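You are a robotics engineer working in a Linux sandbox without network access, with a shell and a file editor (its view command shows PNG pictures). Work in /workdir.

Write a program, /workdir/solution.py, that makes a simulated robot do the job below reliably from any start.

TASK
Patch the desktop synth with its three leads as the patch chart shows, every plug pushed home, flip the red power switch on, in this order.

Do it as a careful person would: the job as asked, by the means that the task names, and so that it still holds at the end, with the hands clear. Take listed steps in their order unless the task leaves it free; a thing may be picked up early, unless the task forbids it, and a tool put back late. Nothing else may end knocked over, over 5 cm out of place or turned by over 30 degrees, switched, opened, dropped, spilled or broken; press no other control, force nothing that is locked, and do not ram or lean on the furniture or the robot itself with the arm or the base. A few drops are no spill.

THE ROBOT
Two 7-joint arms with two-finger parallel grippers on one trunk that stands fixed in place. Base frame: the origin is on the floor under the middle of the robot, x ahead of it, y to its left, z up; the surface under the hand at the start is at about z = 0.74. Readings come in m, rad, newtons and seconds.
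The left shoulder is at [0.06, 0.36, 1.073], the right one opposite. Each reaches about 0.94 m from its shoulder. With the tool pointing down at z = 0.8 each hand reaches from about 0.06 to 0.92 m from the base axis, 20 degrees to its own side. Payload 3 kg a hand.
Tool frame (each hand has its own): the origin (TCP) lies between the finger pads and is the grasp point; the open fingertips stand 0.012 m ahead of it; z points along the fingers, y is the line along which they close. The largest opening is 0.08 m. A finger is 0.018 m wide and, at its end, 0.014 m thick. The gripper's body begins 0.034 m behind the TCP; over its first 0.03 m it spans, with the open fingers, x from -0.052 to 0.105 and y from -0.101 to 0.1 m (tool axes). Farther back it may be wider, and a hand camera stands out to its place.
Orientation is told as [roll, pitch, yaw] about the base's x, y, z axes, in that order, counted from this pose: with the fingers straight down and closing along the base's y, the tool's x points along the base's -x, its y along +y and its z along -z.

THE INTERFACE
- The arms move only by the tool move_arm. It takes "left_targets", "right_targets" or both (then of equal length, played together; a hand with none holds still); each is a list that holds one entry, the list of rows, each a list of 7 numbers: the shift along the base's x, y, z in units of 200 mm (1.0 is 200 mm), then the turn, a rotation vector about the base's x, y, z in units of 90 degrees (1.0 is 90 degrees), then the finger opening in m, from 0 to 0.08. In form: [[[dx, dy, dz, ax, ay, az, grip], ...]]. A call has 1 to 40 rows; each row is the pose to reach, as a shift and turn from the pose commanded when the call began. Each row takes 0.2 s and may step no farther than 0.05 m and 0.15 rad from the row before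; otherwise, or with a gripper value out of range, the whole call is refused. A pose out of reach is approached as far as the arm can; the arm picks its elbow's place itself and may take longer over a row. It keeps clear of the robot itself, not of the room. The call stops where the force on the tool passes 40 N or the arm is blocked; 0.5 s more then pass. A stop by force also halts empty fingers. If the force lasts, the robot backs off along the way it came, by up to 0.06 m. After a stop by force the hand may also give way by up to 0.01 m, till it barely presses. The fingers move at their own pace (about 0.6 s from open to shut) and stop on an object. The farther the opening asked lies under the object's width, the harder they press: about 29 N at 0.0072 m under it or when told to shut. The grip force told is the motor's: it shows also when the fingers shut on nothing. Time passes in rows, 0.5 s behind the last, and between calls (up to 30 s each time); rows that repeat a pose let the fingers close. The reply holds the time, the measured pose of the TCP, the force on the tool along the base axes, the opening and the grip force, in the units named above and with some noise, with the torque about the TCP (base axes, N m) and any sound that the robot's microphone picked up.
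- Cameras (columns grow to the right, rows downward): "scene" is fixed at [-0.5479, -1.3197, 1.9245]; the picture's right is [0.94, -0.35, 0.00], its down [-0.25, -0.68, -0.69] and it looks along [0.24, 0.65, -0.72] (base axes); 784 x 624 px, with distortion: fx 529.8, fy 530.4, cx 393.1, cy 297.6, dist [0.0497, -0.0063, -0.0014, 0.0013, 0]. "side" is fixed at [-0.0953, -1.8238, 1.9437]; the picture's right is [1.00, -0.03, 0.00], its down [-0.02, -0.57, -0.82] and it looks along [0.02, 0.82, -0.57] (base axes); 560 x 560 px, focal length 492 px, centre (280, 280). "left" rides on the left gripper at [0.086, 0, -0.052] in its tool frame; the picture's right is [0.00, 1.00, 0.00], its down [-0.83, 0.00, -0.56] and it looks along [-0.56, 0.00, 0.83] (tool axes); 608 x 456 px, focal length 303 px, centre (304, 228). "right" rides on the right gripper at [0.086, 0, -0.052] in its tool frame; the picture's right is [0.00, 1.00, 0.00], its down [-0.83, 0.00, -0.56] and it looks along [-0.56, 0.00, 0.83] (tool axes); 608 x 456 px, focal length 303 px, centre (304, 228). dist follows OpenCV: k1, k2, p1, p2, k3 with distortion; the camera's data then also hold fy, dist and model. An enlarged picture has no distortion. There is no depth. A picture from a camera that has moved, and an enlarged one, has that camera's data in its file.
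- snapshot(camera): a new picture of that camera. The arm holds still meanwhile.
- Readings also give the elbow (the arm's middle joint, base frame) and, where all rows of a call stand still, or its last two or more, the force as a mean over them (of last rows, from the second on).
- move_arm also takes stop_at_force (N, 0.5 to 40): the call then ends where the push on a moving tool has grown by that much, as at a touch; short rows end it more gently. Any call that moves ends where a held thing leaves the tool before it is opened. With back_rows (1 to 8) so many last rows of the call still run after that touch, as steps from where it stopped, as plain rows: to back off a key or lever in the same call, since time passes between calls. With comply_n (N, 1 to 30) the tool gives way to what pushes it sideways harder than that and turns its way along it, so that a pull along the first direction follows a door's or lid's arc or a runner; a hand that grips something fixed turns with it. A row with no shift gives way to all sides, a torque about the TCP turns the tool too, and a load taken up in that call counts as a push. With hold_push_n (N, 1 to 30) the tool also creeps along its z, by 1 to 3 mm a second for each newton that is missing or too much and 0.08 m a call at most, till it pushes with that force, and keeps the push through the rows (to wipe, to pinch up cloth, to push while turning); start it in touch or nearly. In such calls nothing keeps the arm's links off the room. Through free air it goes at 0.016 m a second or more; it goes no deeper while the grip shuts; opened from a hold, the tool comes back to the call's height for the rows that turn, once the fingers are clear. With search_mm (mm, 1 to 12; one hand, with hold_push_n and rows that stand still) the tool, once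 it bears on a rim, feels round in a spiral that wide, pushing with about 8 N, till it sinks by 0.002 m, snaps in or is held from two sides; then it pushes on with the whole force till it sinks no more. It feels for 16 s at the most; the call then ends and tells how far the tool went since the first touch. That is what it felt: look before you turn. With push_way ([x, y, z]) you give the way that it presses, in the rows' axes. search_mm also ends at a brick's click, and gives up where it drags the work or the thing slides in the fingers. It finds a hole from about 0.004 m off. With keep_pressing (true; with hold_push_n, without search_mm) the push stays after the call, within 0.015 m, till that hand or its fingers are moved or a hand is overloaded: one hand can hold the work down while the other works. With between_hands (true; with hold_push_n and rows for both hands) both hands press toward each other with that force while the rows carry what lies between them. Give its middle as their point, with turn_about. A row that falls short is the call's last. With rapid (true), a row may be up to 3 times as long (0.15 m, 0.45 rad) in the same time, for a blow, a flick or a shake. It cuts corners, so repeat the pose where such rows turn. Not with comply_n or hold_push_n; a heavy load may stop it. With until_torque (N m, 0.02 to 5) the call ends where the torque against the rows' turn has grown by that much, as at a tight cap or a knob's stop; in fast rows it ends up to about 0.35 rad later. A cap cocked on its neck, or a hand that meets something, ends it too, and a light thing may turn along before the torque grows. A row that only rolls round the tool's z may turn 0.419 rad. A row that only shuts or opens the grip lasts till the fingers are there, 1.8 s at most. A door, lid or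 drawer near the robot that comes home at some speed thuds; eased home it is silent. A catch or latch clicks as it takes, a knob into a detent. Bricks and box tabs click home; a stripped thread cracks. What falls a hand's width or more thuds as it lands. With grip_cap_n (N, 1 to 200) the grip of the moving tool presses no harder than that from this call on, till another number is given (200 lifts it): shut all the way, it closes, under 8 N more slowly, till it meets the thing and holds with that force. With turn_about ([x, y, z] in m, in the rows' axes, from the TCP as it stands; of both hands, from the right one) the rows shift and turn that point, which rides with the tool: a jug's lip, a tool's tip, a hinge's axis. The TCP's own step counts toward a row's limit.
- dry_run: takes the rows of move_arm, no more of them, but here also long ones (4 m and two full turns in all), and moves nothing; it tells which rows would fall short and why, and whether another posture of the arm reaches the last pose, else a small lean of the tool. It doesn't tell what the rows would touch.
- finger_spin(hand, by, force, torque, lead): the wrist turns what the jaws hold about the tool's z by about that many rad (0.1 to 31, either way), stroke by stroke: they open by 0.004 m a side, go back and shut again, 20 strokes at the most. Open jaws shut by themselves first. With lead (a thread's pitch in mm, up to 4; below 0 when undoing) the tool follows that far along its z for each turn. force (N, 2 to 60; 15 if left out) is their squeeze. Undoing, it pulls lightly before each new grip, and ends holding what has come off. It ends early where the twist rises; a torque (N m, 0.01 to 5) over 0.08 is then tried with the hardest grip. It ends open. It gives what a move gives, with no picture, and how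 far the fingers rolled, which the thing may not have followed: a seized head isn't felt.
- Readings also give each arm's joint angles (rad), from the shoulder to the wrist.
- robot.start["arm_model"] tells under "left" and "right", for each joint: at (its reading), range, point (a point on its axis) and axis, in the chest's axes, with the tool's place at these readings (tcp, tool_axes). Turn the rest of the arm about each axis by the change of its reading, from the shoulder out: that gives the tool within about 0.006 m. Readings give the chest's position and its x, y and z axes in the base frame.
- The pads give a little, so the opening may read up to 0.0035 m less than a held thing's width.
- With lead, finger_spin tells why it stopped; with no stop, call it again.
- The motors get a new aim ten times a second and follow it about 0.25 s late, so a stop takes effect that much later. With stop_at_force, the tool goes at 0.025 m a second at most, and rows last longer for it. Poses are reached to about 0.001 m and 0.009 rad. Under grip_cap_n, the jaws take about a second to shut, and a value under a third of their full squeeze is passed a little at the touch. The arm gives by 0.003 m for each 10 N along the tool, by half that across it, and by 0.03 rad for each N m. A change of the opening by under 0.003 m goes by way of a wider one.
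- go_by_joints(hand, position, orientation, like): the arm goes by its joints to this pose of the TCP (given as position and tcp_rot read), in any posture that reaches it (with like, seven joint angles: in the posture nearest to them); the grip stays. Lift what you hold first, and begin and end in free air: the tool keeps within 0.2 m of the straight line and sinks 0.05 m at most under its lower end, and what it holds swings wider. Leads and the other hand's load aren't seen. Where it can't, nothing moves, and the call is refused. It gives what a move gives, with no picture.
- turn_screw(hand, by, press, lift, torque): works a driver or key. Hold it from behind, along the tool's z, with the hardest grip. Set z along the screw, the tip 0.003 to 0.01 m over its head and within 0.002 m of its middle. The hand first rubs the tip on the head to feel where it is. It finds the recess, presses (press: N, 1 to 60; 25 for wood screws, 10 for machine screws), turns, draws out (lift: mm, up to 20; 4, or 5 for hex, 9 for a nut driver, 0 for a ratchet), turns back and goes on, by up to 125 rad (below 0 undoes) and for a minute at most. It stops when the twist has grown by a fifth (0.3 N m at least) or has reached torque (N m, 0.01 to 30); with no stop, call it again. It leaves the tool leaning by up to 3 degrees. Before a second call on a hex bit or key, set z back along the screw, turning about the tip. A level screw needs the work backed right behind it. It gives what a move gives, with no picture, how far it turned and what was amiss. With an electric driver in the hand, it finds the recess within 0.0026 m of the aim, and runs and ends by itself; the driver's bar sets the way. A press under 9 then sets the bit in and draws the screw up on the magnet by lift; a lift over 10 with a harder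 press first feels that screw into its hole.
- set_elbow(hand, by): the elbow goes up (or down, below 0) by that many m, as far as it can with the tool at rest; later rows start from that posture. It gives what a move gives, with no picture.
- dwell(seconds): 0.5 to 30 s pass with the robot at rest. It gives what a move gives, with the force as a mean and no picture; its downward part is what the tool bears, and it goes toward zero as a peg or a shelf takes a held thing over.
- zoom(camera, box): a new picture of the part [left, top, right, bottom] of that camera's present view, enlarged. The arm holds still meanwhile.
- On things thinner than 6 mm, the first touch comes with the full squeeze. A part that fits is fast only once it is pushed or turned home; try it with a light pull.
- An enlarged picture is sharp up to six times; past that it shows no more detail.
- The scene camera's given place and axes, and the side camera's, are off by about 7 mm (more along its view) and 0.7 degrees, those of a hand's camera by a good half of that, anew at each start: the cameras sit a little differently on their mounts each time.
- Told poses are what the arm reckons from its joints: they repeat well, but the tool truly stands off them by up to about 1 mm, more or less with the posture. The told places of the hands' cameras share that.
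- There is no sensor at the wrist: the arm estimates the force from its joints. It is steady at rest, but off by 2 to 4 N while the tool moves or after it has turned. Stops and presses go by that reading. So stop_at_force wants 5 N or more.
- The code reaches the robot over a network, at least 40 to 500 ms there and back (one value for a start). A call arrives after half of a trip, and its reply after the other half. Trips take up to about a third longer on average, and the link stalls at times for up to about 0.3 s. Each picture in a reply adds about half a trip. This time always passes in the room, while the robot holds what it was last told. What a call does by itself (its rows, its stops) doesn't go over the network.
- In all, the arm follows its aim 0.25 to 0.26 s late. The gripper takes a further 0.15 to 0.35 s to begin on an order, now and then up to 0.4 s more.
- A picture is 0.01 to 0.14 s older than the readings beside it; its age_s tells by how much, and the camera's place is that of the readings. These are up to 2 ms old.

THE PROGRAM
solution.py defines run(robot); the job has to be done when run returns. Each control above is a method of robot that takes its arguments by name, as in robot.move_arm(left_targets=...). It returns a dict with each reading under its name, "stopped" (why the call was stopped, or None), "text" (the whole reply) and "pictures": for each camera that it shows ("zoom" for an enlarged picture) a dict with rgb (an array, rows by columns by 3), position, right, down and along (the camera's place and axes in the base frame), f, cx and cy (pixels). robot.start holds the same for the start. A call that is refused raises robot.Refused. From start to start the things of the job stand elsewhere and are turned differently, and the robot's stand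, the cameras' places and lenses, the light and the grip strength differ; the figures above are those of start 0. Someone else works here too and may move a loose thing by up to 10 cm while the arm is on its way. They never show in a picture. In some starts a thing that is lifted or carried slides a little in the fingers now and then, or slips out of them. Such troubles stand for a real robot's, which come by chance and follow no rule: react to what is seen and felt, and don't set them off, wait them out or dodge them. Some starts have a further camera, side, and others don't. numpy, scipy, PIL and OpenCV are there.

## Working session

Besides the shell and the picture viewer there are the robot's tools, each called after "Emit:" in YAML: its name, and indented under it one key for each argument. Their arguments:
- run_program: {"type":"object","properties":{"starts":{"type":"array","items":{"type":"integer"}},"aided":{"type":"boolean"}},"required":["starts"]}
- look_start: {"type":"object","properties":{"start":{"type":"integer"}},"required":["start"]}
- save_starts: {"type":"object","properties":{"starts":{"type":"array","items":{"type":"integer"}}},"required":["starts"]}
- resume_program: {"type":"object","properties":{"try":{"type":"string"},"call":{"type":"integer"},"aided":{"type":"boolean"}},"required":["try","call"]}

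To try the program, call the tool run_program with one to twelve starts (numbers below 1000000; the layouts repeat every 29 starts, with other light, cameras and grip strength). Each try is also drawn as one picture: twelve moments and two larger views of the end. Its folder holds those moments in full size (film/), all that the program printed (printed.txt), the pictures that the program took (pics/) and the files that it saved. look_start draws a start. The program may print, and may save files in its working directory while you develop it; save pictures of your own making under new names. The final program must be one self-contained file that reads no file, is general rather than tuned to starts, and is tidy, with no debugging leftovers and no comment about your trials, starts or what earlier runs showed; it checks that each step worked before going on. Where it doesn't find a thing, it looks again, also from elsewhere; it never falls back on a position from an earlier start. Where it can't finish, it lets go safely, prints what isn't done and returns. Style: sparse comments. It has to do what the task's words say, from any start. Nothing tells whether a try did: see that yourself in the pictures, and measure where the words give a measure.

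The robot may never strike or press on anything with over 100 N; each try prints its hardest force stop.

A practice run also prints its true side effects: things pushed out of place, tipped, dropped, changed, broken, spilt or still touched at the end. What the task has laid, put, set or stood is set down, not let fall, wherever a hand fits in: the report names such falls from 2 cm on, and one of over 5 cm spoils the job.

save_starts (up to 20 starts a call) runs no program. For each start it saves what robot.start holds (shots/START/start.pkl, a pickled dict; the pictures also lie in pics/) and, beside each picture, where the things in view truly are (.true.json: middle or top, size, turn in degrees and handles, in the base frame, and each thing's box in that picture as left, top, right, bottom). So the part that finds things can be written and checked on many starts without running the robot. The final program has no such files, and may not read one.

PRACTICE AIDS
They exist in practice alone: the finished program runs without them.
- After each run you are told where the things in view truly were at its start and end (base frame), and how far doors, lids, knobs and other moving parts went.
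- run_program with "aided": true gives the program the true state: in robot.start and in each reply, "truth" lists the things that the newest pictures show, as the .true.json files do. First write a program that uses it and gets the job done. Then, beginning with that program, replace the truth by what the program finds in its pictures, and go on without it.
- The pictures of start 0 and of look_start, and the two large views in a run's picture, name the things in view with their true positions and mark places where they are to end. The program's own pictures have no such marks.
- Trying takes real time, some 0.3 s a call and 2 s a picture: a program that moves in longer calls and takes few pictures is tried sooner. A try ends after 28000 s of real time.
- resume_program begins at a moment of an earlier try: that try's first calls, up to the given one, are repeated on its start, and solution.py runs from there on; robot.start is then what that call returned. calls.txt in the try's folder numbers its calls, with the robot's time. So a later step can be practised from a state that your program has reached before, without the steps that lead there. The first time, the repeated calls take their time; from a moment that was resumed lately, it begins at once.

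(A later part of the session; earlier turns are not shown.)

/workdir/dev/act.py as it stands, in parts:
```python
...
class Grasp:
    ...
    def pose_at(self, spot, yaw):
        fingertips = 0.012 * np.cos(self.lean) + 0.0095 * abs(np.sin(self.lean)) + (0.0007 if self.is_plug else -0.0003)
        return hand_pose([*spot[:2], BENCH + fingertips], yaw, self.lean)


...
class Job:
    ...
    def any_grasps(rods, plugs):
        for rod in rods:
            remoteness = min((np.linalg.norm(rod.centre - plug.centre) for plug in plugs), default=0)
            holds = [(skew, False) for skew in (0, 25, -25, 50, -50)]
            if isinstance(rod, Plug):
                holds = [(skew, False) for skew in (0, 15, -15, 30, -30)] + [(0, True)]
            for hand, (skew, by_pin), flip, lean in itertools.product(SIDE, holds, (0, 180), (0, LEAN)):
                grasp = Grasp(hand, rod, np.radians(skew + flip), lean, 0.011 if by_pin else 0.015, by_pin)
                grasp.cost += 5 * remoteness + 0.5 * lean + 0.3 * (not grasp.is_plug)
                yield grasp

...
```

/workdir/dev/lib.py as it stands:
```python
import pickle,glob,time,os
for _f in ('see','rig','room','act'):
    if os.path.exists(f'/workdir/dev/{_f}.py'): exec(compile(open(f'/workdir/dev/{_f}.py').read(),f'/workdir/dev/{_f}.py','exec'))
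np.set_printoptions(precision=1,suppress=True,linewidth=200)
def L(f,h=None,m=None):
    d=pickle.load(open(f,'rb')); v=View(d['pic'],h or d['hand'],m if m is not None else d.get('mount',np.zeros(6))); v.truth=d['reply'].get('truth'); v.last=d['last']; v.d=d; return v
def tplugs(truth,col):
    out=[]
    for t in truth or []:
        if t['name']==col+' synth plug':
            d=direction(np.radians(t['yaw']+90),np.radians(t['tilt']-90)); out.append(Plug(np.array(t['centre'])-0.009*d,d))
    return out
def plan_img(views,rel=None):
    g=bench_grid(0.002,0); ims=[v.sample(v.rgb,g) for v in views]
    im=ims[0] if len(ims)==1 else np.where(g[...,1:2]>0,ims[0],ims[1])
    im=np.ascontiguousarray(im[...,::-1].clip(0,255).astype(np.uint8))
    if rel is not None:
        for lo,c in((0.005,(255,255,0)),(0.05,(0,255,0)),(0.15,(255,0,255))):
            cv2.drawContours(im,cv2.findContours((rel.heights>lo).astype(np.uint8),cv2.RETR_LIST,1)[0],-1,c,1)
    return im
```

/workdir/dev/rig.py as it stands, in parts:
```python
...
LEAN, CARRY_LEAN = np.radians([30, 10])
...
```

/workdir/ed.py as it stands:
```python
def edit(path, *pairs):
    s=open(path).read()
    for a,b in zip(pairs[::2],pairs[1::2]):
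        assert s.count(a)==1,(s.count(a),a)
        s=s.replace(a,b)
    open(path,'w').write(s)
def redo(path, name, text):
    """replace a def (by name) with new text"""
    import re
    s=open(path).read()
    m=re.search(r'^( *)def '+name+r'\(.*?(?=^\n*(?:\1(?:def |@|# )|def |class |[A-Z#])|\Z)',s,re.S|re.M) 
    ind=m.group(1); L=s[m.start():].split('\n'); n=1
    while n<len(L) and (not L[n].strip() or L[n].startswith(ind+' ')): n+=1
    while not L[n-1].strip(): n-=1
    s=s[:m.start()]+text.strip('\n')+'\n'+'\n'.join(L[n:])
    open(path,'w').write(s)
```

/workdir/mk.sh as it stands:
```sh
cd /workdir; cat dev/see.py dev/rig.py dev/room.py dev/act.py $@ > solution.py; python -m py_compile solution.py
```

Emit:
resume_program:
  try: "013_start36"
  call: 69
  aided: true

```text
start 36: the program ran to its end; ended at 344 s after 156 calls; force stops 3, the hardest at 40 N; side effects: none; picture: runs/014_start36/film.png
truly, at the start (base frame, m): yellow synth lead middle [0.712, -0.129, 0.743]; yellow synth plug middle [0.83, -0.144, 0.747], turned -107.0 degrees; yellow synth plug middle [0.818, -0.184, 0.747], turned -107.0 degrees; green synth lead middle [0.645, 0.025, 0.743]; green synth plug middle [0.574, 0.12, 0.747], turned 26.0 degrees; green synth plug middle [0.612, 0.139, 0.747], turned 26.0 degrees; purple synth lead middle [0.544, 0.357, 0.743]; purple synth plug middle [0.656, 0.319, 0.747], turned -119.0 degrees; purple synth plug middle [0.636, 0.282, 0.747], turned -119.0 degrees; red power switch middle [0.798, -0.045, 0.856], turned to -14.0 degrees (shut -14.0, open 14.0); thumb nut middle [0.656, -0.387, 0.892], turned -90.0 degrees; desktop synth tune knob middle [0.788, 0.174, 0.86], turned to -20.0 degrees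 (shut -140.0, open 140.0); desktop synth speed knob middle [0.797, 0.12, 0.86], turned to 40.0 degrees (shut -140.0, open 140.0); desktop synth volume knob middle [0.805, 0.066, 0.86], turned to -60.0 degrees (shut -140.0, open 140.0); valve guard middle [0.656, -0.455, 0.859], turned -90.0 degrees
truly, at the end (base frame, m): yellow synth lead middle [0.712, -0.131, 0.743]; yellow synth plug middle [0.83, -0.143, 0.747], turned -107.0 degrees; yellow synth plug middle [0.82, -0.182, 0.747], turned -106.0 degrees; green synth lead middle [0.599, 0.067, 0.755]; green synth plug middle [0.726, 0.089, 0.774], turned -82.0 degrees; green synth plug middle [0.701, 0.069, 0.747], turned -67.0 degrees; purple synth lead middle [0.544, 0.357, 0.743]; purple synth plug middle [0.656, 0.319, 0.747], turned -119.0 degrees; purple synth plug middle [0.636, 0.282, 0.747], turned -119.0 degrees; scrap tray middle [0.67, -0.275, 0.754], turned -88.0 degrees; desktop synth middle [0.8, 0.065, 0.797], turned -81.0 degrees; desktop synth volume knob middle [0.805, 0.066, 0.86], turned to -60.0 degrees (shut -140.0, open 140.0); thumb nut middle [0.656, -0.387, 0.892], turned -90.0 degrees; valve middle [0.656, -0.429, 0.828], turned -90.0 degrees; valve preamp middle [0.68, -0.455, 0.817], turned -90.0 degrees; desktop synth speed knob middle [0.797, 0.12, 0.86], turned to 40.0 degrees (shut -140.0, open 140.0)
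truly, parts that move: red power switch turns from -14 (shut) to 14 (open) degrees: -14 at the start, -14 to -14 on the way, -14 at the end; desktop synth tune knob turns from -140 (shut) to 140 (open) degrees: -20 at the start, -20 to -20 on the way, -20 at the end; desktop synth speed knob turns from -140 (shut) to 140 (open) degrees: 40 at the start, 40 to 40 on the way, 40 at the end; desktop synth volume knob turns from -140 (shut) to 140 (open) degrees: -60 at the start, -60 to -60 on the way, -60 at the end; desktop synth cutoff knob turns from -140 (shut) to 140 (open) degrees: 75 at the start, 75 to 75 on the way, 75 at the end
0 0 0 2.5/1 w3.7 [-107] | 2.3/1 w13.6 STOP [-107] | 2.4/2 w3.7 [-107] | 2.5/1 w3.7 [-107] | 2.4/2 w3.7 [-107]
0 -0.0015 0 2.5/5 w3.7 [-107] | 2.4/5 w3.7 [-107] | 2.6/3 w3.7 [-107] | 2.3/3 w3.7 [-107] | 2.4/4 w3.7 [-107]
30 0 0 5.2/1 w3.1 [-107] | 5.2/1 w3.3 [-107] | 5.1/0 w3.3 [-107] | 5.4/2 w3.3 [-107] | 5.2/1 w3.3 [-107]
0 0 1 2.2/1 w3.7 [-107] | 2.4/1 w3.7 [-107] | 2.4/2 w3.7 [-107] | 2.3/2 w3.7 [-107] | 2.5/-0 w3.7 [-107]
15 0 0 4.3/-1 w4.0 [-107] | 4.2/1 w4.0 [-107] | 4.3/2 w4.0 [-107] | 4.3/2 w4.0 [-107] | 4.4/3 w4.0 [-107]
0 0.001 0 2.8/-1 w3.7 [-107] | 3.1/-0 w3.7 [-107] | 2.7/-0 w3.7 [-107] | 2.6/-0 w3.7 [-107] | 2.6/1 w3.7 [-107]
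```

```bash
cd /workdir && python - <<'E'
from ed import *
A='dev/act.py'
edit(A,'(0, 180), (0, LEAN)):','(0, 180), (0.1, LEAN)):','(0.0007 if self.is_plug else -0.0003)','(0.0007 if self.is_plug else 0.0002)')
E
sh mk.sh dev/hook.py && python dev/f1.py 013_start36 013_start31 013_start33 013_start42 | grep -v 'direct.*c0.[01]'; cp dev/act.py dev/act_015.py
```

```text
013_start36 62 ['P[31, -244]-27*', 'P[50, -207]-26'] fetch G(right R[-70, -201]159 skew180 lean6 along0 c0.9) -> [-228, -148]-21 0.3s
013_start36 84 ['P[-133, -193]-26', 'P[-124, -161]5*'] direct G(right P[-124, -161]5 skew30 lean30 along-11 c2.8)
013_start31 129 ['P[-28, 244]-40', 'P[-1, 277]-40*'] fetch G(left P[-1, 277]-40 skew0 lean6 along-11 c0.2) -> [-169, 303]-20 0.8s
013_start31 148 ['P[-152, 308]-18*', 'P[-155, 290]-8'] fetch G(right R[-215, 298]174 skew180 lean6 along0 c0.7) -> [-313, 199]-6 0.3s
013_start33 24 ['P[-110, -7]109*', 'P[-71, 6]109'] fetch G(right P[-110, -7]109 skew0 lean6 along32 c0.2) -> [-161, 21]89 0.4s
013_start33 83 ['P[88, -228]3*', 'P[86, -186]2'] fetch G(right R[-29, -239]3 skew0 lean6 along0 c0.9) -> [-254, -275]3 0.3s
013_start42 24 ['P[-46, 89]105', 'P[-87, 79]105*'] fetch G(right R[-32, -88]169 skew180 lean30 along0 c1.4) -> [-183, -91]-11 0.4s
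013_start42 83 ['P[-4, -226]-10*', 'P[3, -184]-10'] direct G(right P[-4, -226]-10 skew10 lean30 along-11 c0.5)
```

Emit:
run_program:
  starts: [58,88,121,155,185,217,239,264]

```text
start 58: the program ran to its end; ended at 1093 s after 485 calls; force stops 0; side effects: none; picture: runs/015_start58/film.png
truly, at the start (base frame, m): yellow synth lead middle [0.572, -0.215, 0.743]; yellow synth plug middle [0.688, -0.186, 0.747], turned -87.0 degrees; yellow synth plug middle [0.69, -0.228, 0.747], turned -87.0 degrees; green synth lead middle [0.546, -0.068, 0.743]; green synth plug middle [0.557, 0.051, 0.747], turned -16.0 degrees; green synth plug middle [0.598, 0.039, 0.747], turned -16.0 degrees; purple synth lead middle [0.606, 0.281, 0.743]; purple synth plug middle [0.721, 0.313, 0.747], turned -85.0 degrees; purple synth plug middle [0.725, 0.271, 0.747], turned -85.0 degrees; red power switch middle [0.72, -0.063, 0.856], turned to -14.0 degrees (shut -14.0, open 14.0); thumb nut middle [0.656, -0.437, 0.892], turned -90.0 degrees; desktop synth cutoff knob middle [0.746, -0.008, 0.86], turned to 75.0 degrees (shut -140.0, open 140.0); valve guard middle [0.656, -0.505, 0.859], turned -90.0 degrees; desktop synth tune knob middle [0.749, 0.154, 0.86], turned to -20.0 degrees (shut -140.0, open 140.0); valve middle [0.656, -0.479, 0.828], turned -90.0 degrees; scrap tray middle [0.67, -0.325, 0.754], turned -88.0 degrees
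truly, at the end (base frame, m): yellow synth lead middle [0.597, 0.035, 0.783]; yellow synth plug middle [0.671, -0.012, 0.814], turned -91.0 degrees; yellow synth plug middle [0.674, 0.14, 0.774], turned -90.0 degrees; green synth lead middle [0.563, 0.017, 0.769]; green synth plug middle [0.673, 0.081, 0.774], turned -91.0 degrees; green synth plug middle [0.671, -0.047, 0.814], turned -91.0 degrees; purple synth lead middle [0.569, -0.018, 0.787]; purple synth plug middle [0.671, -0.078, 0.774], turned -92.0 degrees; purple synth plug middle [0.673, 0.05, 0.814], turned -90.0 degrees; red power switch middle [0.722, -0.063, 0.856], turned to 14.0 degrees (shut -14.0, open 14.0); thumb nut middle [0.656, -0.437, 0.892], turned -90.0 degrees; desktop synth tune knob middle [0.749, 0.154, 0.86], turned to -20.0 degrees (shut -140.0, open 140.0); desktop synth speed knob middle [0.748, 0.099, 0.86], turned to 40.0 degrees (shut -140.0, open 140.0); desktop synth volume knob middle [0.747, 0.044, 0.86], turned to -60.0 degrees (shut -140.0, open 140.0); valve guard middle [0.656, -0.505, 0.859], turned -90.0 degrees; valve middle [0.656, -0.479, 0.828], turned -90.0 degrees
truly, parts that move: red power switch turns from -14 (shut) to 14 (open) degrees: -14 at the start, -14 to 14 on the way, 14 at the end; desktop synth cutoff knob turns from -140 (shut) to 140 (open) degrees: 75 at the start, 75 to 75 on the way, 75 at the end; desktop synth tune knob turns from -140 (shut) to 140 (open) degrees: -20 at the start, -20 to -20 on the way, -20 at the end; desktop synth speed knob turns from -140 (shut) to 140 (open) degrees: 40 at the start, 40 to 40 on the way, 40 at the end; desktop synth volume knob turns from -140 (shut) to 140 (open) degrees: -60 at the start, -60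 to -60 on the way, -60 at the end

start 88: the program ran to its end; ended at 637 s after 276 calls; force stops 0; side effects: none; picture: runs/015_start88/film.png
truly, at the start (base frame, m): yellow synth lead middle [0.549, -0.27, 0.743]; yellow synth plug middle [0.627, -0.18, 0.747], turned -51.0 degrees; yellow synth plug middle [0.653, -0.213, 0.747], turned -51.0 degrees; green synth lead middle [0.581, -0.162, 0.743]; green synth plug middle [0.59, -0.054, 0.747], turned 0.0 degrees; green synth plug middle [0.633, -0.054, 0.747], turned 0.0 degrees; purple synth lead middle [0.519, 0.26, 0.743]; purple synth plug middle [0.626, 0.208, 0.747], turned -127.0 degrees; purple synth plug middle [0.601, 0.174, 0.747], turned -127.0 degrees; red power switch middle [0.785, -0.148, 0.856], turned to -14.0 degrees (shut -14.0, open 14.0); thumb nut middle [0.606, -0.487, 0.892], turned -90.0 degrees; desktop synth tune knob middle [0.807, 0.071, 0.86], turned to -20.0 degrees (shut -140.0, open 140.0); desktop synth speed knob middle [0.808, 0.016, 0.86], turned to 40.0 degrees (shut -140.0, open 140.0); valve guard middle [0.606, -0.555, 0.859], turned -90.0 degrees; desktop synth cutoff knob middle [0.809, -0.091, 0.86], turned to 75.0 degrees (shut -140.0, open 140.0); valve middle [0.606, -0.529, 0.828], turned -90.0 degrees
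truly, at the end (base frame, m): yellow synth lead middle [0.634, -0.025, 0.776]; yellow synth plug middle [0.735, -0.098, 0.814], turned -89.0 degrees; yellow synth plug middle [0.732, 0.054, 0.774], turned -88.0 degrees; green synth lead middle [0.625, -0.065, 0.775]; green synth plug middle [0.734, -0.006, 0.774], turned -89.0 degrees; green synth plug middle [0.736, -0.134, 0.814], turned -89.0 degrees; purple synth lead middle [0.636, -0.096, 0.773]; purple synth plug middle [0.736, -0.164, 0.774], turned -90.0 degrees; purple synth plug middle [0.733, -0.036, 0.814], turned -89.0 degrees; red power switch middle [0.787, -0.148, 0.856], turned to 13.9 degrees (shut -14.0, open 14.0); thumb nut middle [0.606, -0.487, 0.892], turned -90.0 degrees; desktop synth cutoff knob middle [0.809, -0.091, 0.86], turned to 75.0 degrees (shut -140.0, open 140.0); desktop synth tune knob middle [0.807, 0.071, 0.86], turned to -20.0 degrees (shut -140.0, open 140.0); scrap tray middle [0.62, -0.375, 0.754], turned -88.0 degrees; desktop synth volume knob middle [0.808, -0.039, 0.86], turned to -60.0 degrees (shut -140.0, open 140.0); valve guard middle [0.606, -0.555, 0.859], turned -90.0 degrees
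truly, parts that move: red power switch turns from -14 (shut) to 14 (open) degrees: -14 at the start, -14 to 14 on the way, 13.9 at the end; desktop synth tune knob turns from -140 (shut) to 140 (open) degrees: -20 at the start, -20 to -20 on the way, -20 at the end; desktop synth speed knob turns from -140 (shut) to 140 (open) degrees: 40 at the start, 40 to 40 on the way, 40 at the end; desktop synth cutoff knob turns from -140 (shut) to 140 (open) degrees: 75 at the start, 75 to 75 on the way, 75 at the end; desktop synth volume knob turns from -140 (shut) to 140 (open) degrees: -60 at the start, -60 to -60 on the way, -60 at the end; preamp gain knob turns from -140 (shut) to 140 (open) degrees: -140 at the start, -140 to -140 on the way, -140 at the end

start 121: the program ran to its end; ended at 696 s after 335 calls; force stops 0; side effects: none; picture: runs/015_start121/film.png
truly, at the start (base frame, m): yellow synth lead middle [0.603, -0.209, 0.746]; yellow synth plug middle [0.721, -0.228, 0.747], turned -110.0 degrees; yellow synth plug middle [0.706, -0.268, 0.747], turned -109.0 degrees; green synth lead middle [0.534, -0.169, 0.743]; green synth plug middle [0.472, -0.067, 0.747], turned 21.0 degrees; green synth plug middle [0.511, -0.052, 0.747], turned 22.0 degrees; purple synth lead middle [0.517, 0.232, 0.743]; purple synth plug middle [0.636, 0.234, 0.747], turned -100.0 degrees; purple synth plug middle [0.629, 0.192, 0.747], turned -100.0 degrees; red power switch middle [0.743, -0.123, 0.856], turned to -14.0 degrees (shut -14.0, open 14.0); thumb nut middle [0.606, -0.487, 0.892], turned -90.0 degrees; valve guard middle [0.606, -0.555, 0.859], turned -90.0 degrees; valve middle [0.606, -0.529, 0.828], turned -90.0 degrees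; thumb nut middle [0.606, -0.623, 0.892], turned -90.0 degrees; scrap tray middle [0.62, -0.375, 0.754], turned -88.0 degrees; milky valve middle [0.606, -0.581, 0.828], turned -90.0 degrees
truly, at the end (base frame, m): yellow synth lead middle [0.616, 0.02, 0.775]; yellow synth plug middle [0.701, -0.066, 0.814], turned -99.0 degrees; yellow synth plug middle [0.724, 0.085, 0.774], turned -98.0 degrees; green synth lead middle [0.596, -0.02, 0.774]; green synth plug middle [0.714, 0.026, 0.774], turned -98.0 degrees; green synth plug middle [0.696, -0.1, 0.814], turned -99.0 degrees; purple synth lead middle [0.603, -0.048, 0.773]; purple synth plug middle [0.691, -0.131, 0.774], turned -99.0 degrees; purple synth plug middle [0.71, -0.004, 0.814], turned -98.0 degrees; red power switch middle [0.744, -0.123, 0.856], turned to 14.0 degrees (shut -14.0, open 14.0); thumb nut middle [0.606, -0.487, 0.892], turned -90.0 degrees; desktop synth cutoff knob middle [0.775, -0.071, 0.86], turned to 75.0 degrees (shut -140.0, open 140.0); desktop synth tune knob middle [0.8, 0.089, 0.86], turned to -20.0 degrees (shut -140.0, open 140.0); scrap tray middle [0.62, -0.375, 0.754], turned -88.0 degrees; valve guard middle [0.606, -0.555, 0.859], turned -90.0 degrees; desktop synth speed knob middle [0.791, 0.035, 0.86], turned to 40.0 degrees (shut -140.0, open 140.0)
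truly, parts that move: red power switch turns from -14 (shut) to 14 (open) degrees: -14 at the start, -14 to 14 on the way, 14 at the end; desktop synth cutoff knob turns from -140 (shut) to 140 (open) degrees: 75 at the start, 75 to 75 on the way, 75 at the end; desktop synth tune knob turns from -140 (shut) to 140 (open) degrees: -20 at the start, -20 to -20 on the way, -20 at the end; desktop synth speed knob turns from -140 (shut) to 140 (open) degrees: 40 at the start, 40 to 40 on the way, 40 at the end; desktop synth volume knob turns from -140 (shut) to 140 (open) degrees: -60 at the start, -60 to -60 on the way, -60 at the end

start 155: the program ran to its end; ended at 657 s after 271 calls; force stops 0; side effects: scrap tray was pushed out of place; picture: runs/015_start155/film.png
truly, at the start (base frame, m): yellow synth lead middle [0.592, -0.181, 0.743]; yellow synth plug middle [0.711, -0.171, 0.747], turned -96.0 degrees; yellow synth plug middle [0.707, -0.213, 0.747], turned -95.0 degrees; green synth lead middle [0.643, -0.002, 0.743]; green synth plug middle [0.654, 0.116, 0.747], turned -16.0 degrees; green synth plug middle [0.695, 0.105, 0.747], turned -16.0 degrees; purple synth lead middle [0.564, 0.301, 0.743]; purple synth plug middle [0.681, 0.282, 0.747], turned -109.0 degrees; purple synth plug middle [0.667, 0.243, 0.747], turned -109.0 degrees; red power switch middle [0.824, -0.088, 0.856], turned to -14.0 degrees (shut -14.0, open 14.0); thumb nut middle [0.656, -0.437, 0.892], turned -90.0 degrees
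truly, at the end (base frame, m): yellow synth lead middle [0.67, 0.021, 0.775]; yellow synth plug middle [0.771, -0.042, 0.814], turned -86.0 degrees; yellow synth plug middle [0.759, 0.11, 0.774], turned -85.0 degrees; green synth lead middle [0.658, -0.022, 0.775]; green synth plug middle [0.763, 0.05, 0.774], turned -85.0 degrees; green synth plug middle [0.774, -0.077, 0.814], turned -86.0 degrees; purple synth lead middle [0.671, -0.048, 0.773]; purple synth plug middle [0.776, -0.108, 0.774], turned -86.0 degrees; purple synth plug middle [0.766, 0.02, 0.814], turned -85.0 degrees; red power switch middle [0.826, -0.088, 0.856], turned to 13.8 degrees (shut -14.0, open 14.0); thumb nut middle [0.656, -0.437, 0.892], turned -90.0 degrees; desktop synth tune knob middle [0.832, 0.131, 0.86], turned to -20.0 degrees (shut -140.0, open 140.0); valve guard middle [0.656, -0.505, 0.859], turned -90.0 degrees; valve middle [0.656, -0.479, 0.828], turned -90.0 degrees; desktop synth speed knob middle [0.836, 0.076, 0.86], turned to 40.0 degrees (shut -140.0, open 140.0); desktop synth cutoff knob middle [0.844, -0.031, 0.86], turned to 75.0 degrees (shut -140.0, open 140.0)
truly, parts that move: red power switch turns from -14 (shut) to 14 (open) degrees: -14 at the start, -14 to 14 on the way, 13.8 at the end; desktop synth tune knob turns from -140 (shut) to 140 (open) degrees: -20 at the start, -20 to -20 on the way, -20 at the end; desktop synth speed knob turns from -140 (shut) to 140 (open) degrees: 40 at the start, 40 to 40 on the way, 40 at the end; desktop synth volume knob turns from -140 (shut) to 140 (open) degrees: -60 at the start, -60 to -60 on the way, -60 at the end; desktop synth cutoff knob turns from -140 (shut) to 140 (open) degrees: 75 at the start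, 75 to 75 on the way, 75 at the end

start 185: the program ran to its end; ended at 750 s after 357 calls; force stops 0; side effects: none; picture: runs/015_start185/film.png
truly, at the start (base frame, m): yellow synth lead middle [0.567, -0.229, 0.743]; yellow synth plug middle [0.686, -0.227, 0.747], turned -99.0 degrees; yellow synth plug middle [0.679, -0.269, 0.747], turned -99.0 degrees; green synth lead middle [0.477, -0.017, 0.743]; green synth plug middle [0.526, 0.091, 0.747], turned -35.0 degrees; green synth plug middle [0.561, 0.068, 0.747], turned -35.0 degrees; purple synth lead middle [0.52, 0.211, 0.743]; purple synth plug middle [0.633, 0.25, 0.747], turned -81.0 degrees; purple synth plug middle [0.639, 0.209, 0.747], turned -81.0 degrees; red power switch middle [0.696, -0.123, 0.856], turned to -14.0 degrees (shut -14.0, open 14.0); thumb nut middle [0.606, -0.487, 0.892], turned -90.0 degrees; desktop synth tune knob middle [0.738, 0.092, 0.86], turned to -20.0 degrees (shut -140.0, open 140.0); desktop synth speed knob middle [0.734, 0.037, 0.86], turned to 40.0 degrees (shut -140.0, open 140.0); desktop synth volume knob middle [0.729, -0.018, 0.86], turned to -60.0 degrees (shut -140.0, open 140.0); valve guard middle [0.606, -0.555, 0.859], turned -90.0 degrees; valve middle [0.606, -0.529, 0.828], turned -90.0 degrees
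truly, at the end (base frame, m): yellow synth lead middle [0.559, 0.01, 0.775]; yellow synth plug middle [0.649, -0.07, 0.814], turned -95.0 degrees; yellow synth plug middle [0.663, 0.082, 0.774], turned -94.0 degrees; green synth lead middle [0.543, -0.031, 0.774]; green synth plug middle [0.658, 0.023, 0.774], turned -94.0 degrees; green synth plug middle [0.648, -0.105, 0.814], turned -94.0 degrees; purple synth lead middle [0.553, -0.059, 0.773]; purple synth plug middle [0.646, -0.135, 0.774], turned -95.0 degrees; purple synth plug middle [0.656, -0.007, 0.814], turned -94.0 degrees; red power switch middle [0.697, -0.124, 0.856], turned to 13.9 degrees (shut -14.0, open 14.0); thumb nut middle [0.606, -0.487, 0.892], turned -90.0 degrees; desktop synth cutoff knob middle [0.725, -0.07, 0.86], turned to 75.0 degrees (shut -140.0, open 140.0); desktop synth tune knob middle [0.738, 0.092, 0.86], turned to -20.0 degrees (shut -140.0, open 140.0); desktop synth speed knob middle [0.734, 0.037, 0.86], turned to 40.0 degrees (shut -140.0, open 140.0); desktop synth volume knob middle [0.729, -0.018, 0.86], turned to -60.0 degrees (shut -140.0, open 140.0); scrap tray middle [0.62, -0.375, 0.754], turned -88.0 degrees
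truly, parts that move: red power switch turns from -14 (shut) to 14 (open) degrees: -14 at the start, -14 to 13.9 on the way, 13.9 at the end; desktop synth tune knob turns from -140 (shut) to 140 (open) degrees: -20 at the start, -20 to -20 on the way, -20 at the end; desktop synth speed knob turns from -140 (shut) to 140 (open) degrees: 40 at the start, 40 to 40 on the way, 40 at the end; desktop synth volume knob turns from -140 (shut) to 140 (open) degrees: -60 at the start, -60 to -60 on the way, -60 at the end; desktop synth cutoff knob turns from -140 (shut) to 140 (open) degrees: 75 at the start, 75 to 75 on the way, 75 at the end

start 217: the program ran to its end; ended at 564 s after 255 calls; force stops 0; side effects: none; picture: runs/015_start217/film.png
truly, at the start (base frame, m): yellow synth lead middle [0.556, -0.191, 0.743]; yellow synth plug middle [0.674, -0.206, 0.747], turned -108.0 degrees; yellow synth plug middle [0.661, -0.246, 0.747], turned -108.0 degrees; green synth lead middle [0.615, -0.138, 0.747]; green synth plug middle [0.584, -0.029, 0.747], turned 15.0 degrees; green synth plug middle [0.624, -0.019, 0.747], turned 15.0 degrees; purple synth lead middle [0.505, 0.145, 0.743]; purple synth plug middle [0.621, 0.174, 0.747], turned -86.0 degrees; purple synth plug middle [0.624, 0.132, 0.747], turned -86.0 degrees; red power switch middle [0.753, -0.112, 0.856], turned to -14.0 degrees (shut -14.0, open 14.0); desktop synth tune knob middle [0.793, 0.104, 0.86], turned to -20.0 degrees (shut -140.0, open 140.0); thumb nut middle [0.606, -0.487, 0.892], turned -90.0 degrees; desktop synth speed knob middle [0.789, 0.049, 0.86], turned to 40.0 degrees (shut -140.0, open 140.0); desktop synth volume knob middle [0.785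, -0.006, 0.86], turned to -60.0 degrees (shut -140.0, open 140.0); desktop synth cutoff knob middle [0.782, -0.058, 0.86], turned to 75.0 degrees (shut -140.0, open 140.0); valve guard middle [0.606, -0.555, 0.859], turned -90.0 degrees
truly, at the end (base frame, m): yellow synth lead middle [0.613, 0.022, 0.776]; yellow synth plug middle [0.707, -0.058, 0.814], turned -94.0 degrees; yellow synth plug middle [0.718, 0.094, 0.774], turned -93.0 degrees; green synth lead middle [0.6, -0.016, 0.776]; green synth plug middle [0.714, 0.034, 0.774], turned -94.0 degrees; green synth plug middle [0.705, -0.093, 0.814], turned -94.0 degrees; purple synth lead middle [0.609, -0.049, 0.775]; purple synth plug middle [0.703, -0.124, 0.774], turned -95.0 degrees; purple synth plug middle [0.712, 0.004, 0.814], turned -93.0 degrees; red power switch middle [0.754, -0.112, 0.856], turned to 14.0 degrees (shut -14.0, open 14.0); thumb nut middle [0.606, -0.487, 0.892], turned -90.0 degrees; desktop synth tune knob middle [0.793, 0.104, 0.86], turned to -20.0 degrees (shut -140.0, open 140.0); desktop synth cutoff knob middle [0.782, -0.058, 0.86], turned to 75.0 degrees (shut -140.0, open 140.0); desktop synth speed knob middle [0.789, 0.049, 0.86], turned to 40.0 degrees (shut -140.0, open 140.0); scrap tray middle [0.62, -0.375, 0.754], turned -88.0 degrees; valve guard middle [0.606, -0.555, 0.859], turned -90.0 degrees
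truly, parts that move: red power switch turns from -14 (shut) to 14 (open) degrees: -14 at the start, -14 to 14 on the way, 14 at the end; desktop synth tune knob turns from -140 (shut) to 140 (open) degrees: -20 at the start, -20 to -20 on the way, -20 at the end; desktop synth speed knob turns from -140 (shut) to 140 (open) degrees: 40 at the start, 40 to 40 on the way, 40 at the end; desktop synth volume knob turns from -140 (shut) to 140 (open) degrees: -60 at the start, -60 to -60 on the way, -60 at the end; desktop synth cutoff knob turns from -140 (shut) to 140 (open) degrees: 75 at the start, 75 to 75 on the way, 75 at the end

start 239: the program ran to its end; ended at 742 s after 338 calls; force stops 1, the hardest at 40 N; side effects: none; picture: runs/015_start239/film.png
truly, at the start (base frame, m): yellow synth lead middle [0.712, -0.129, 0.743]; yellow synth plug middle [0.83, -0.144, 0.747], turned -107.0 degrees; yellow synth plug middle [0.818, -0.184, 0.747], turned -107.0 degrees; green synth lead middle [0.645, 0.025, 0.743]; green synth plug middle [0.574, 0.12, 0.747], turned 26.0 degrees; green synth plug middle [0.612, 0.139, 0.747], turned 26.0 degrees; purple synth lead middle [0.544, 0.357, 0.743]; purple synth plug middle [0.656, 0.319, 0.747], turned -119.0 degrees; purple synth plug middle [0.636, 0.282, 0.747], turned -119.0 degrees; red power switch middle [0.798, -0.045, 0.856], turned to -14.0 degrees (shut -14.0, open 14.0); thumb nut middle [0.656, -0.387, 0.892], turned -90.0 degrees; desktop synth tune knob middle [0.788, 0.174, 0.86], turned to -20.0 degrees (shut -140.0, open 140.0); desktop synth speed knob middle [0.797, 0.12, 0.86], turned to 40.0 degrees (shut -140.0, open 140.0); valve guard middle [0.656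, -0.455, 0.859], turned -90.0 degrees; valve middle [0.656, -0.429, 0.828], turned -90.0 degrees; desktop synth volume knob middle [0.805, 0.066, 0.86], turned to -60.0 degrees (shut -140.0, open 140.0)
truly, at the end (base frame, m): yellow synth lead middle [0.646, 0.034, 0.784]; yellow synth plug middle [0.718, 0.148, 0.774], turned 100.0 degrees; yellow synth plug middle [0.741, -0.003, 0.814], turned 98.0 degrees; green synth lead middle [0.628, 0.008, 0.772]; green synth plug middle [0.727, 0.089, 0.774], turned -81.0 degrees; green synth plug middle [0.746, -0.038, 0.814], turned -81.0 degrees; purple synth lead middle [0.643, -0.017, 0.774]; purple synth plug middle [0.751, -0.068, 0.774], turned -82.0 degrees; purple synth plug middle [0.731, 0.059, 0.814], turned -80.0 degrees; red power switch middle [0.799, -0.045, 0.856], turned to 13.8 degrees (shut -14.0, open 14.0); thumb nut middle [0.656, -0.387, 0.892], turned -90.0 degrees; valve guard middle [0.656, -0.455, 0.859], turned -90.0 degrees; desktop synth tune knob middle [0.789, 0.174, 0.86], turned to -20.0 degrees (shut -140.0, open 140.0); valve middle [0.656, -0.429, 0.828], turned -90.0 degrees; desktop synth speed knob middle [0.797, 0.12, 0.86], turned to 40.0 degrees (shut -140.0, open 140.0); thumb nut middle [0.656, -0.523, 0.892], turned -90.0 degrees
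truly, parts that move: red power switch turns from -14 (shut) to 14 (open) degrees: -14 at the start, -14 to 14 on the way, 13.8 at the end; desktop synth tune knob turns from -140 (shut) to 140 (open) degrees: -20 at the start, -20 to -20 on the way, -20 at the end; desktop synth speed knob turns from -140 (shut) to 140 (open) degrees: 40 at the start, 40 to 40 on the way, 40 at the end; desktop synth volume knob turns from -140 (shut) to 140 (open) degrees: -60 at the start, -60 to -60 on the way, -60 at the end; desktop synth cutoff knob turns from -140 (shut) to 140 (open) degrees: 75 at the start, 75 to 75 on the way, 75 at the end

start 264: the program ran to its end; ended at 908 s after 370 calls; force stops 0; side effects: none; picture: runs/015_start264/film.png
truly, at the start (base frame, m): yellow synth lead middle [0.614, -0.26, 0.743]; yellow synth plug middle [0.712, -0.202, 0.747], turned -60.0 degrees; yellow synth plug middle [0.733, -0.238, 0.747], turned -60.0 degrees; green synth lead middle [0.608, -0.085, 0.743]; green synth plug middle [0.533, 0.007, 0.747], turned 29.0 degrees; green synth plug middle [0.569, 0.027, 0.747], turned 29.0 degrees; purple synth lead middle [0.791, 0.228, 0.743]; purple synth plug middle [0.883, 0.304, 0.747], turned -60.0 degrees; purple synth plug middle [0.904, 0.268, 0.747], turned -60.0 degrees; red power switch middle [0.762, -0.07, 0.856], turned to -14.0 degrees (shut -14.0, open 14.0); thumb nut middle [0.656, -0.437, 0.892], turned -90.0 degrees; desktop synth tune knob middle [0.802, 0.145, 0.861], turned to -20.0 degrees (shut -140.0, open 140.0); desktop synth speed knob middle [0.798, 0.09, 0.86], turned to 40.0 degrees (shut -140.0, open 140.0); desktop synth cutoff knob middle [0.791, -0.016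, 0.86], turned to 75.0 degrees (shut -140.0, open 140.0); valve guard middle [0.656, -0.505, 0.859], turned -90.0 degrees
truly, at the end (base frame, m): yellow synth lead middle [0.623, 0.064, 0.784]; yellow synth plug middle [0.716, -0.016, 0.814], turned -94.0 degrees; yellow synth plug middle [0.728, 0.136, 0.774], turned -94.0 degrees; green synth lead middle [0.606, 0.017, 0.78]; green synth plug middle [0.723, 0.076, 0.774], turned -94.0 degrees; green synth plug middle [0.713, -0.051, 0.814], turned -94.0 degrees; purple synth lead middle [0.614, -0.014, 0.778]; purple synth plug middle [0.712, -0.082, 0.774], turned -95.0 degrees; purple synth plug middle [0.721, 0.046, 0.814], turned -94.0 degrees; red power switch middle [0.764, -0.07, 0.856], turned to 13.7 degrees (shut -14.0, open 14.0); thumb nut middle [0.656, -0.437, 0.892], turned -90.0 degrees; desktop synth tune knob middle [0.803, 0.145, 0.86], turned to -20.0 degrees (shut -140.0, open 140.0); valve guard middle [0.656, -0.505, 0.859], turned -90.0 degrees; desktop synth speed knob middle [0.799, 0.091, 0.86], turned to 40.0 degrees (shut -140.0, open 140.0); valve middle [0.656, -0.479, 0.828], turned -90.0 degrees; scrap tray middle [0.67, -0.325, 0.754], turned -88.0 degrees
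truly, parts that move: red power switch turns from -14 (shut) to 14 (open) degrees: -14 at the start, -14 to 14 on the way, 13.7 at the end; desktop synth tune knob turns from -140 (shut) to 140 (open) degrees: -20 at the start, -20 to -20 on the way, -20 at the end; desktop synth speed knob turns from -140 (shut) to 140 (open) degrees: 40 at the start, 40 to 40 on the way, 40 at the end; desktop synth cutoff knob turns from -140 (shut) to 140 (open) degrees: 75 at the start, 75 to 75 on the way, 75 at the end; desktop synth volume knob turns from -140 (shut) to 140 (open) degrees: -60 at the start, -60 to -60 on the way, -60 at the end; preamp gain knob turns from -140 (shut) to 140 (open) degrees: -140 at the start, -140 to -140 on the way, -140 at the end
```

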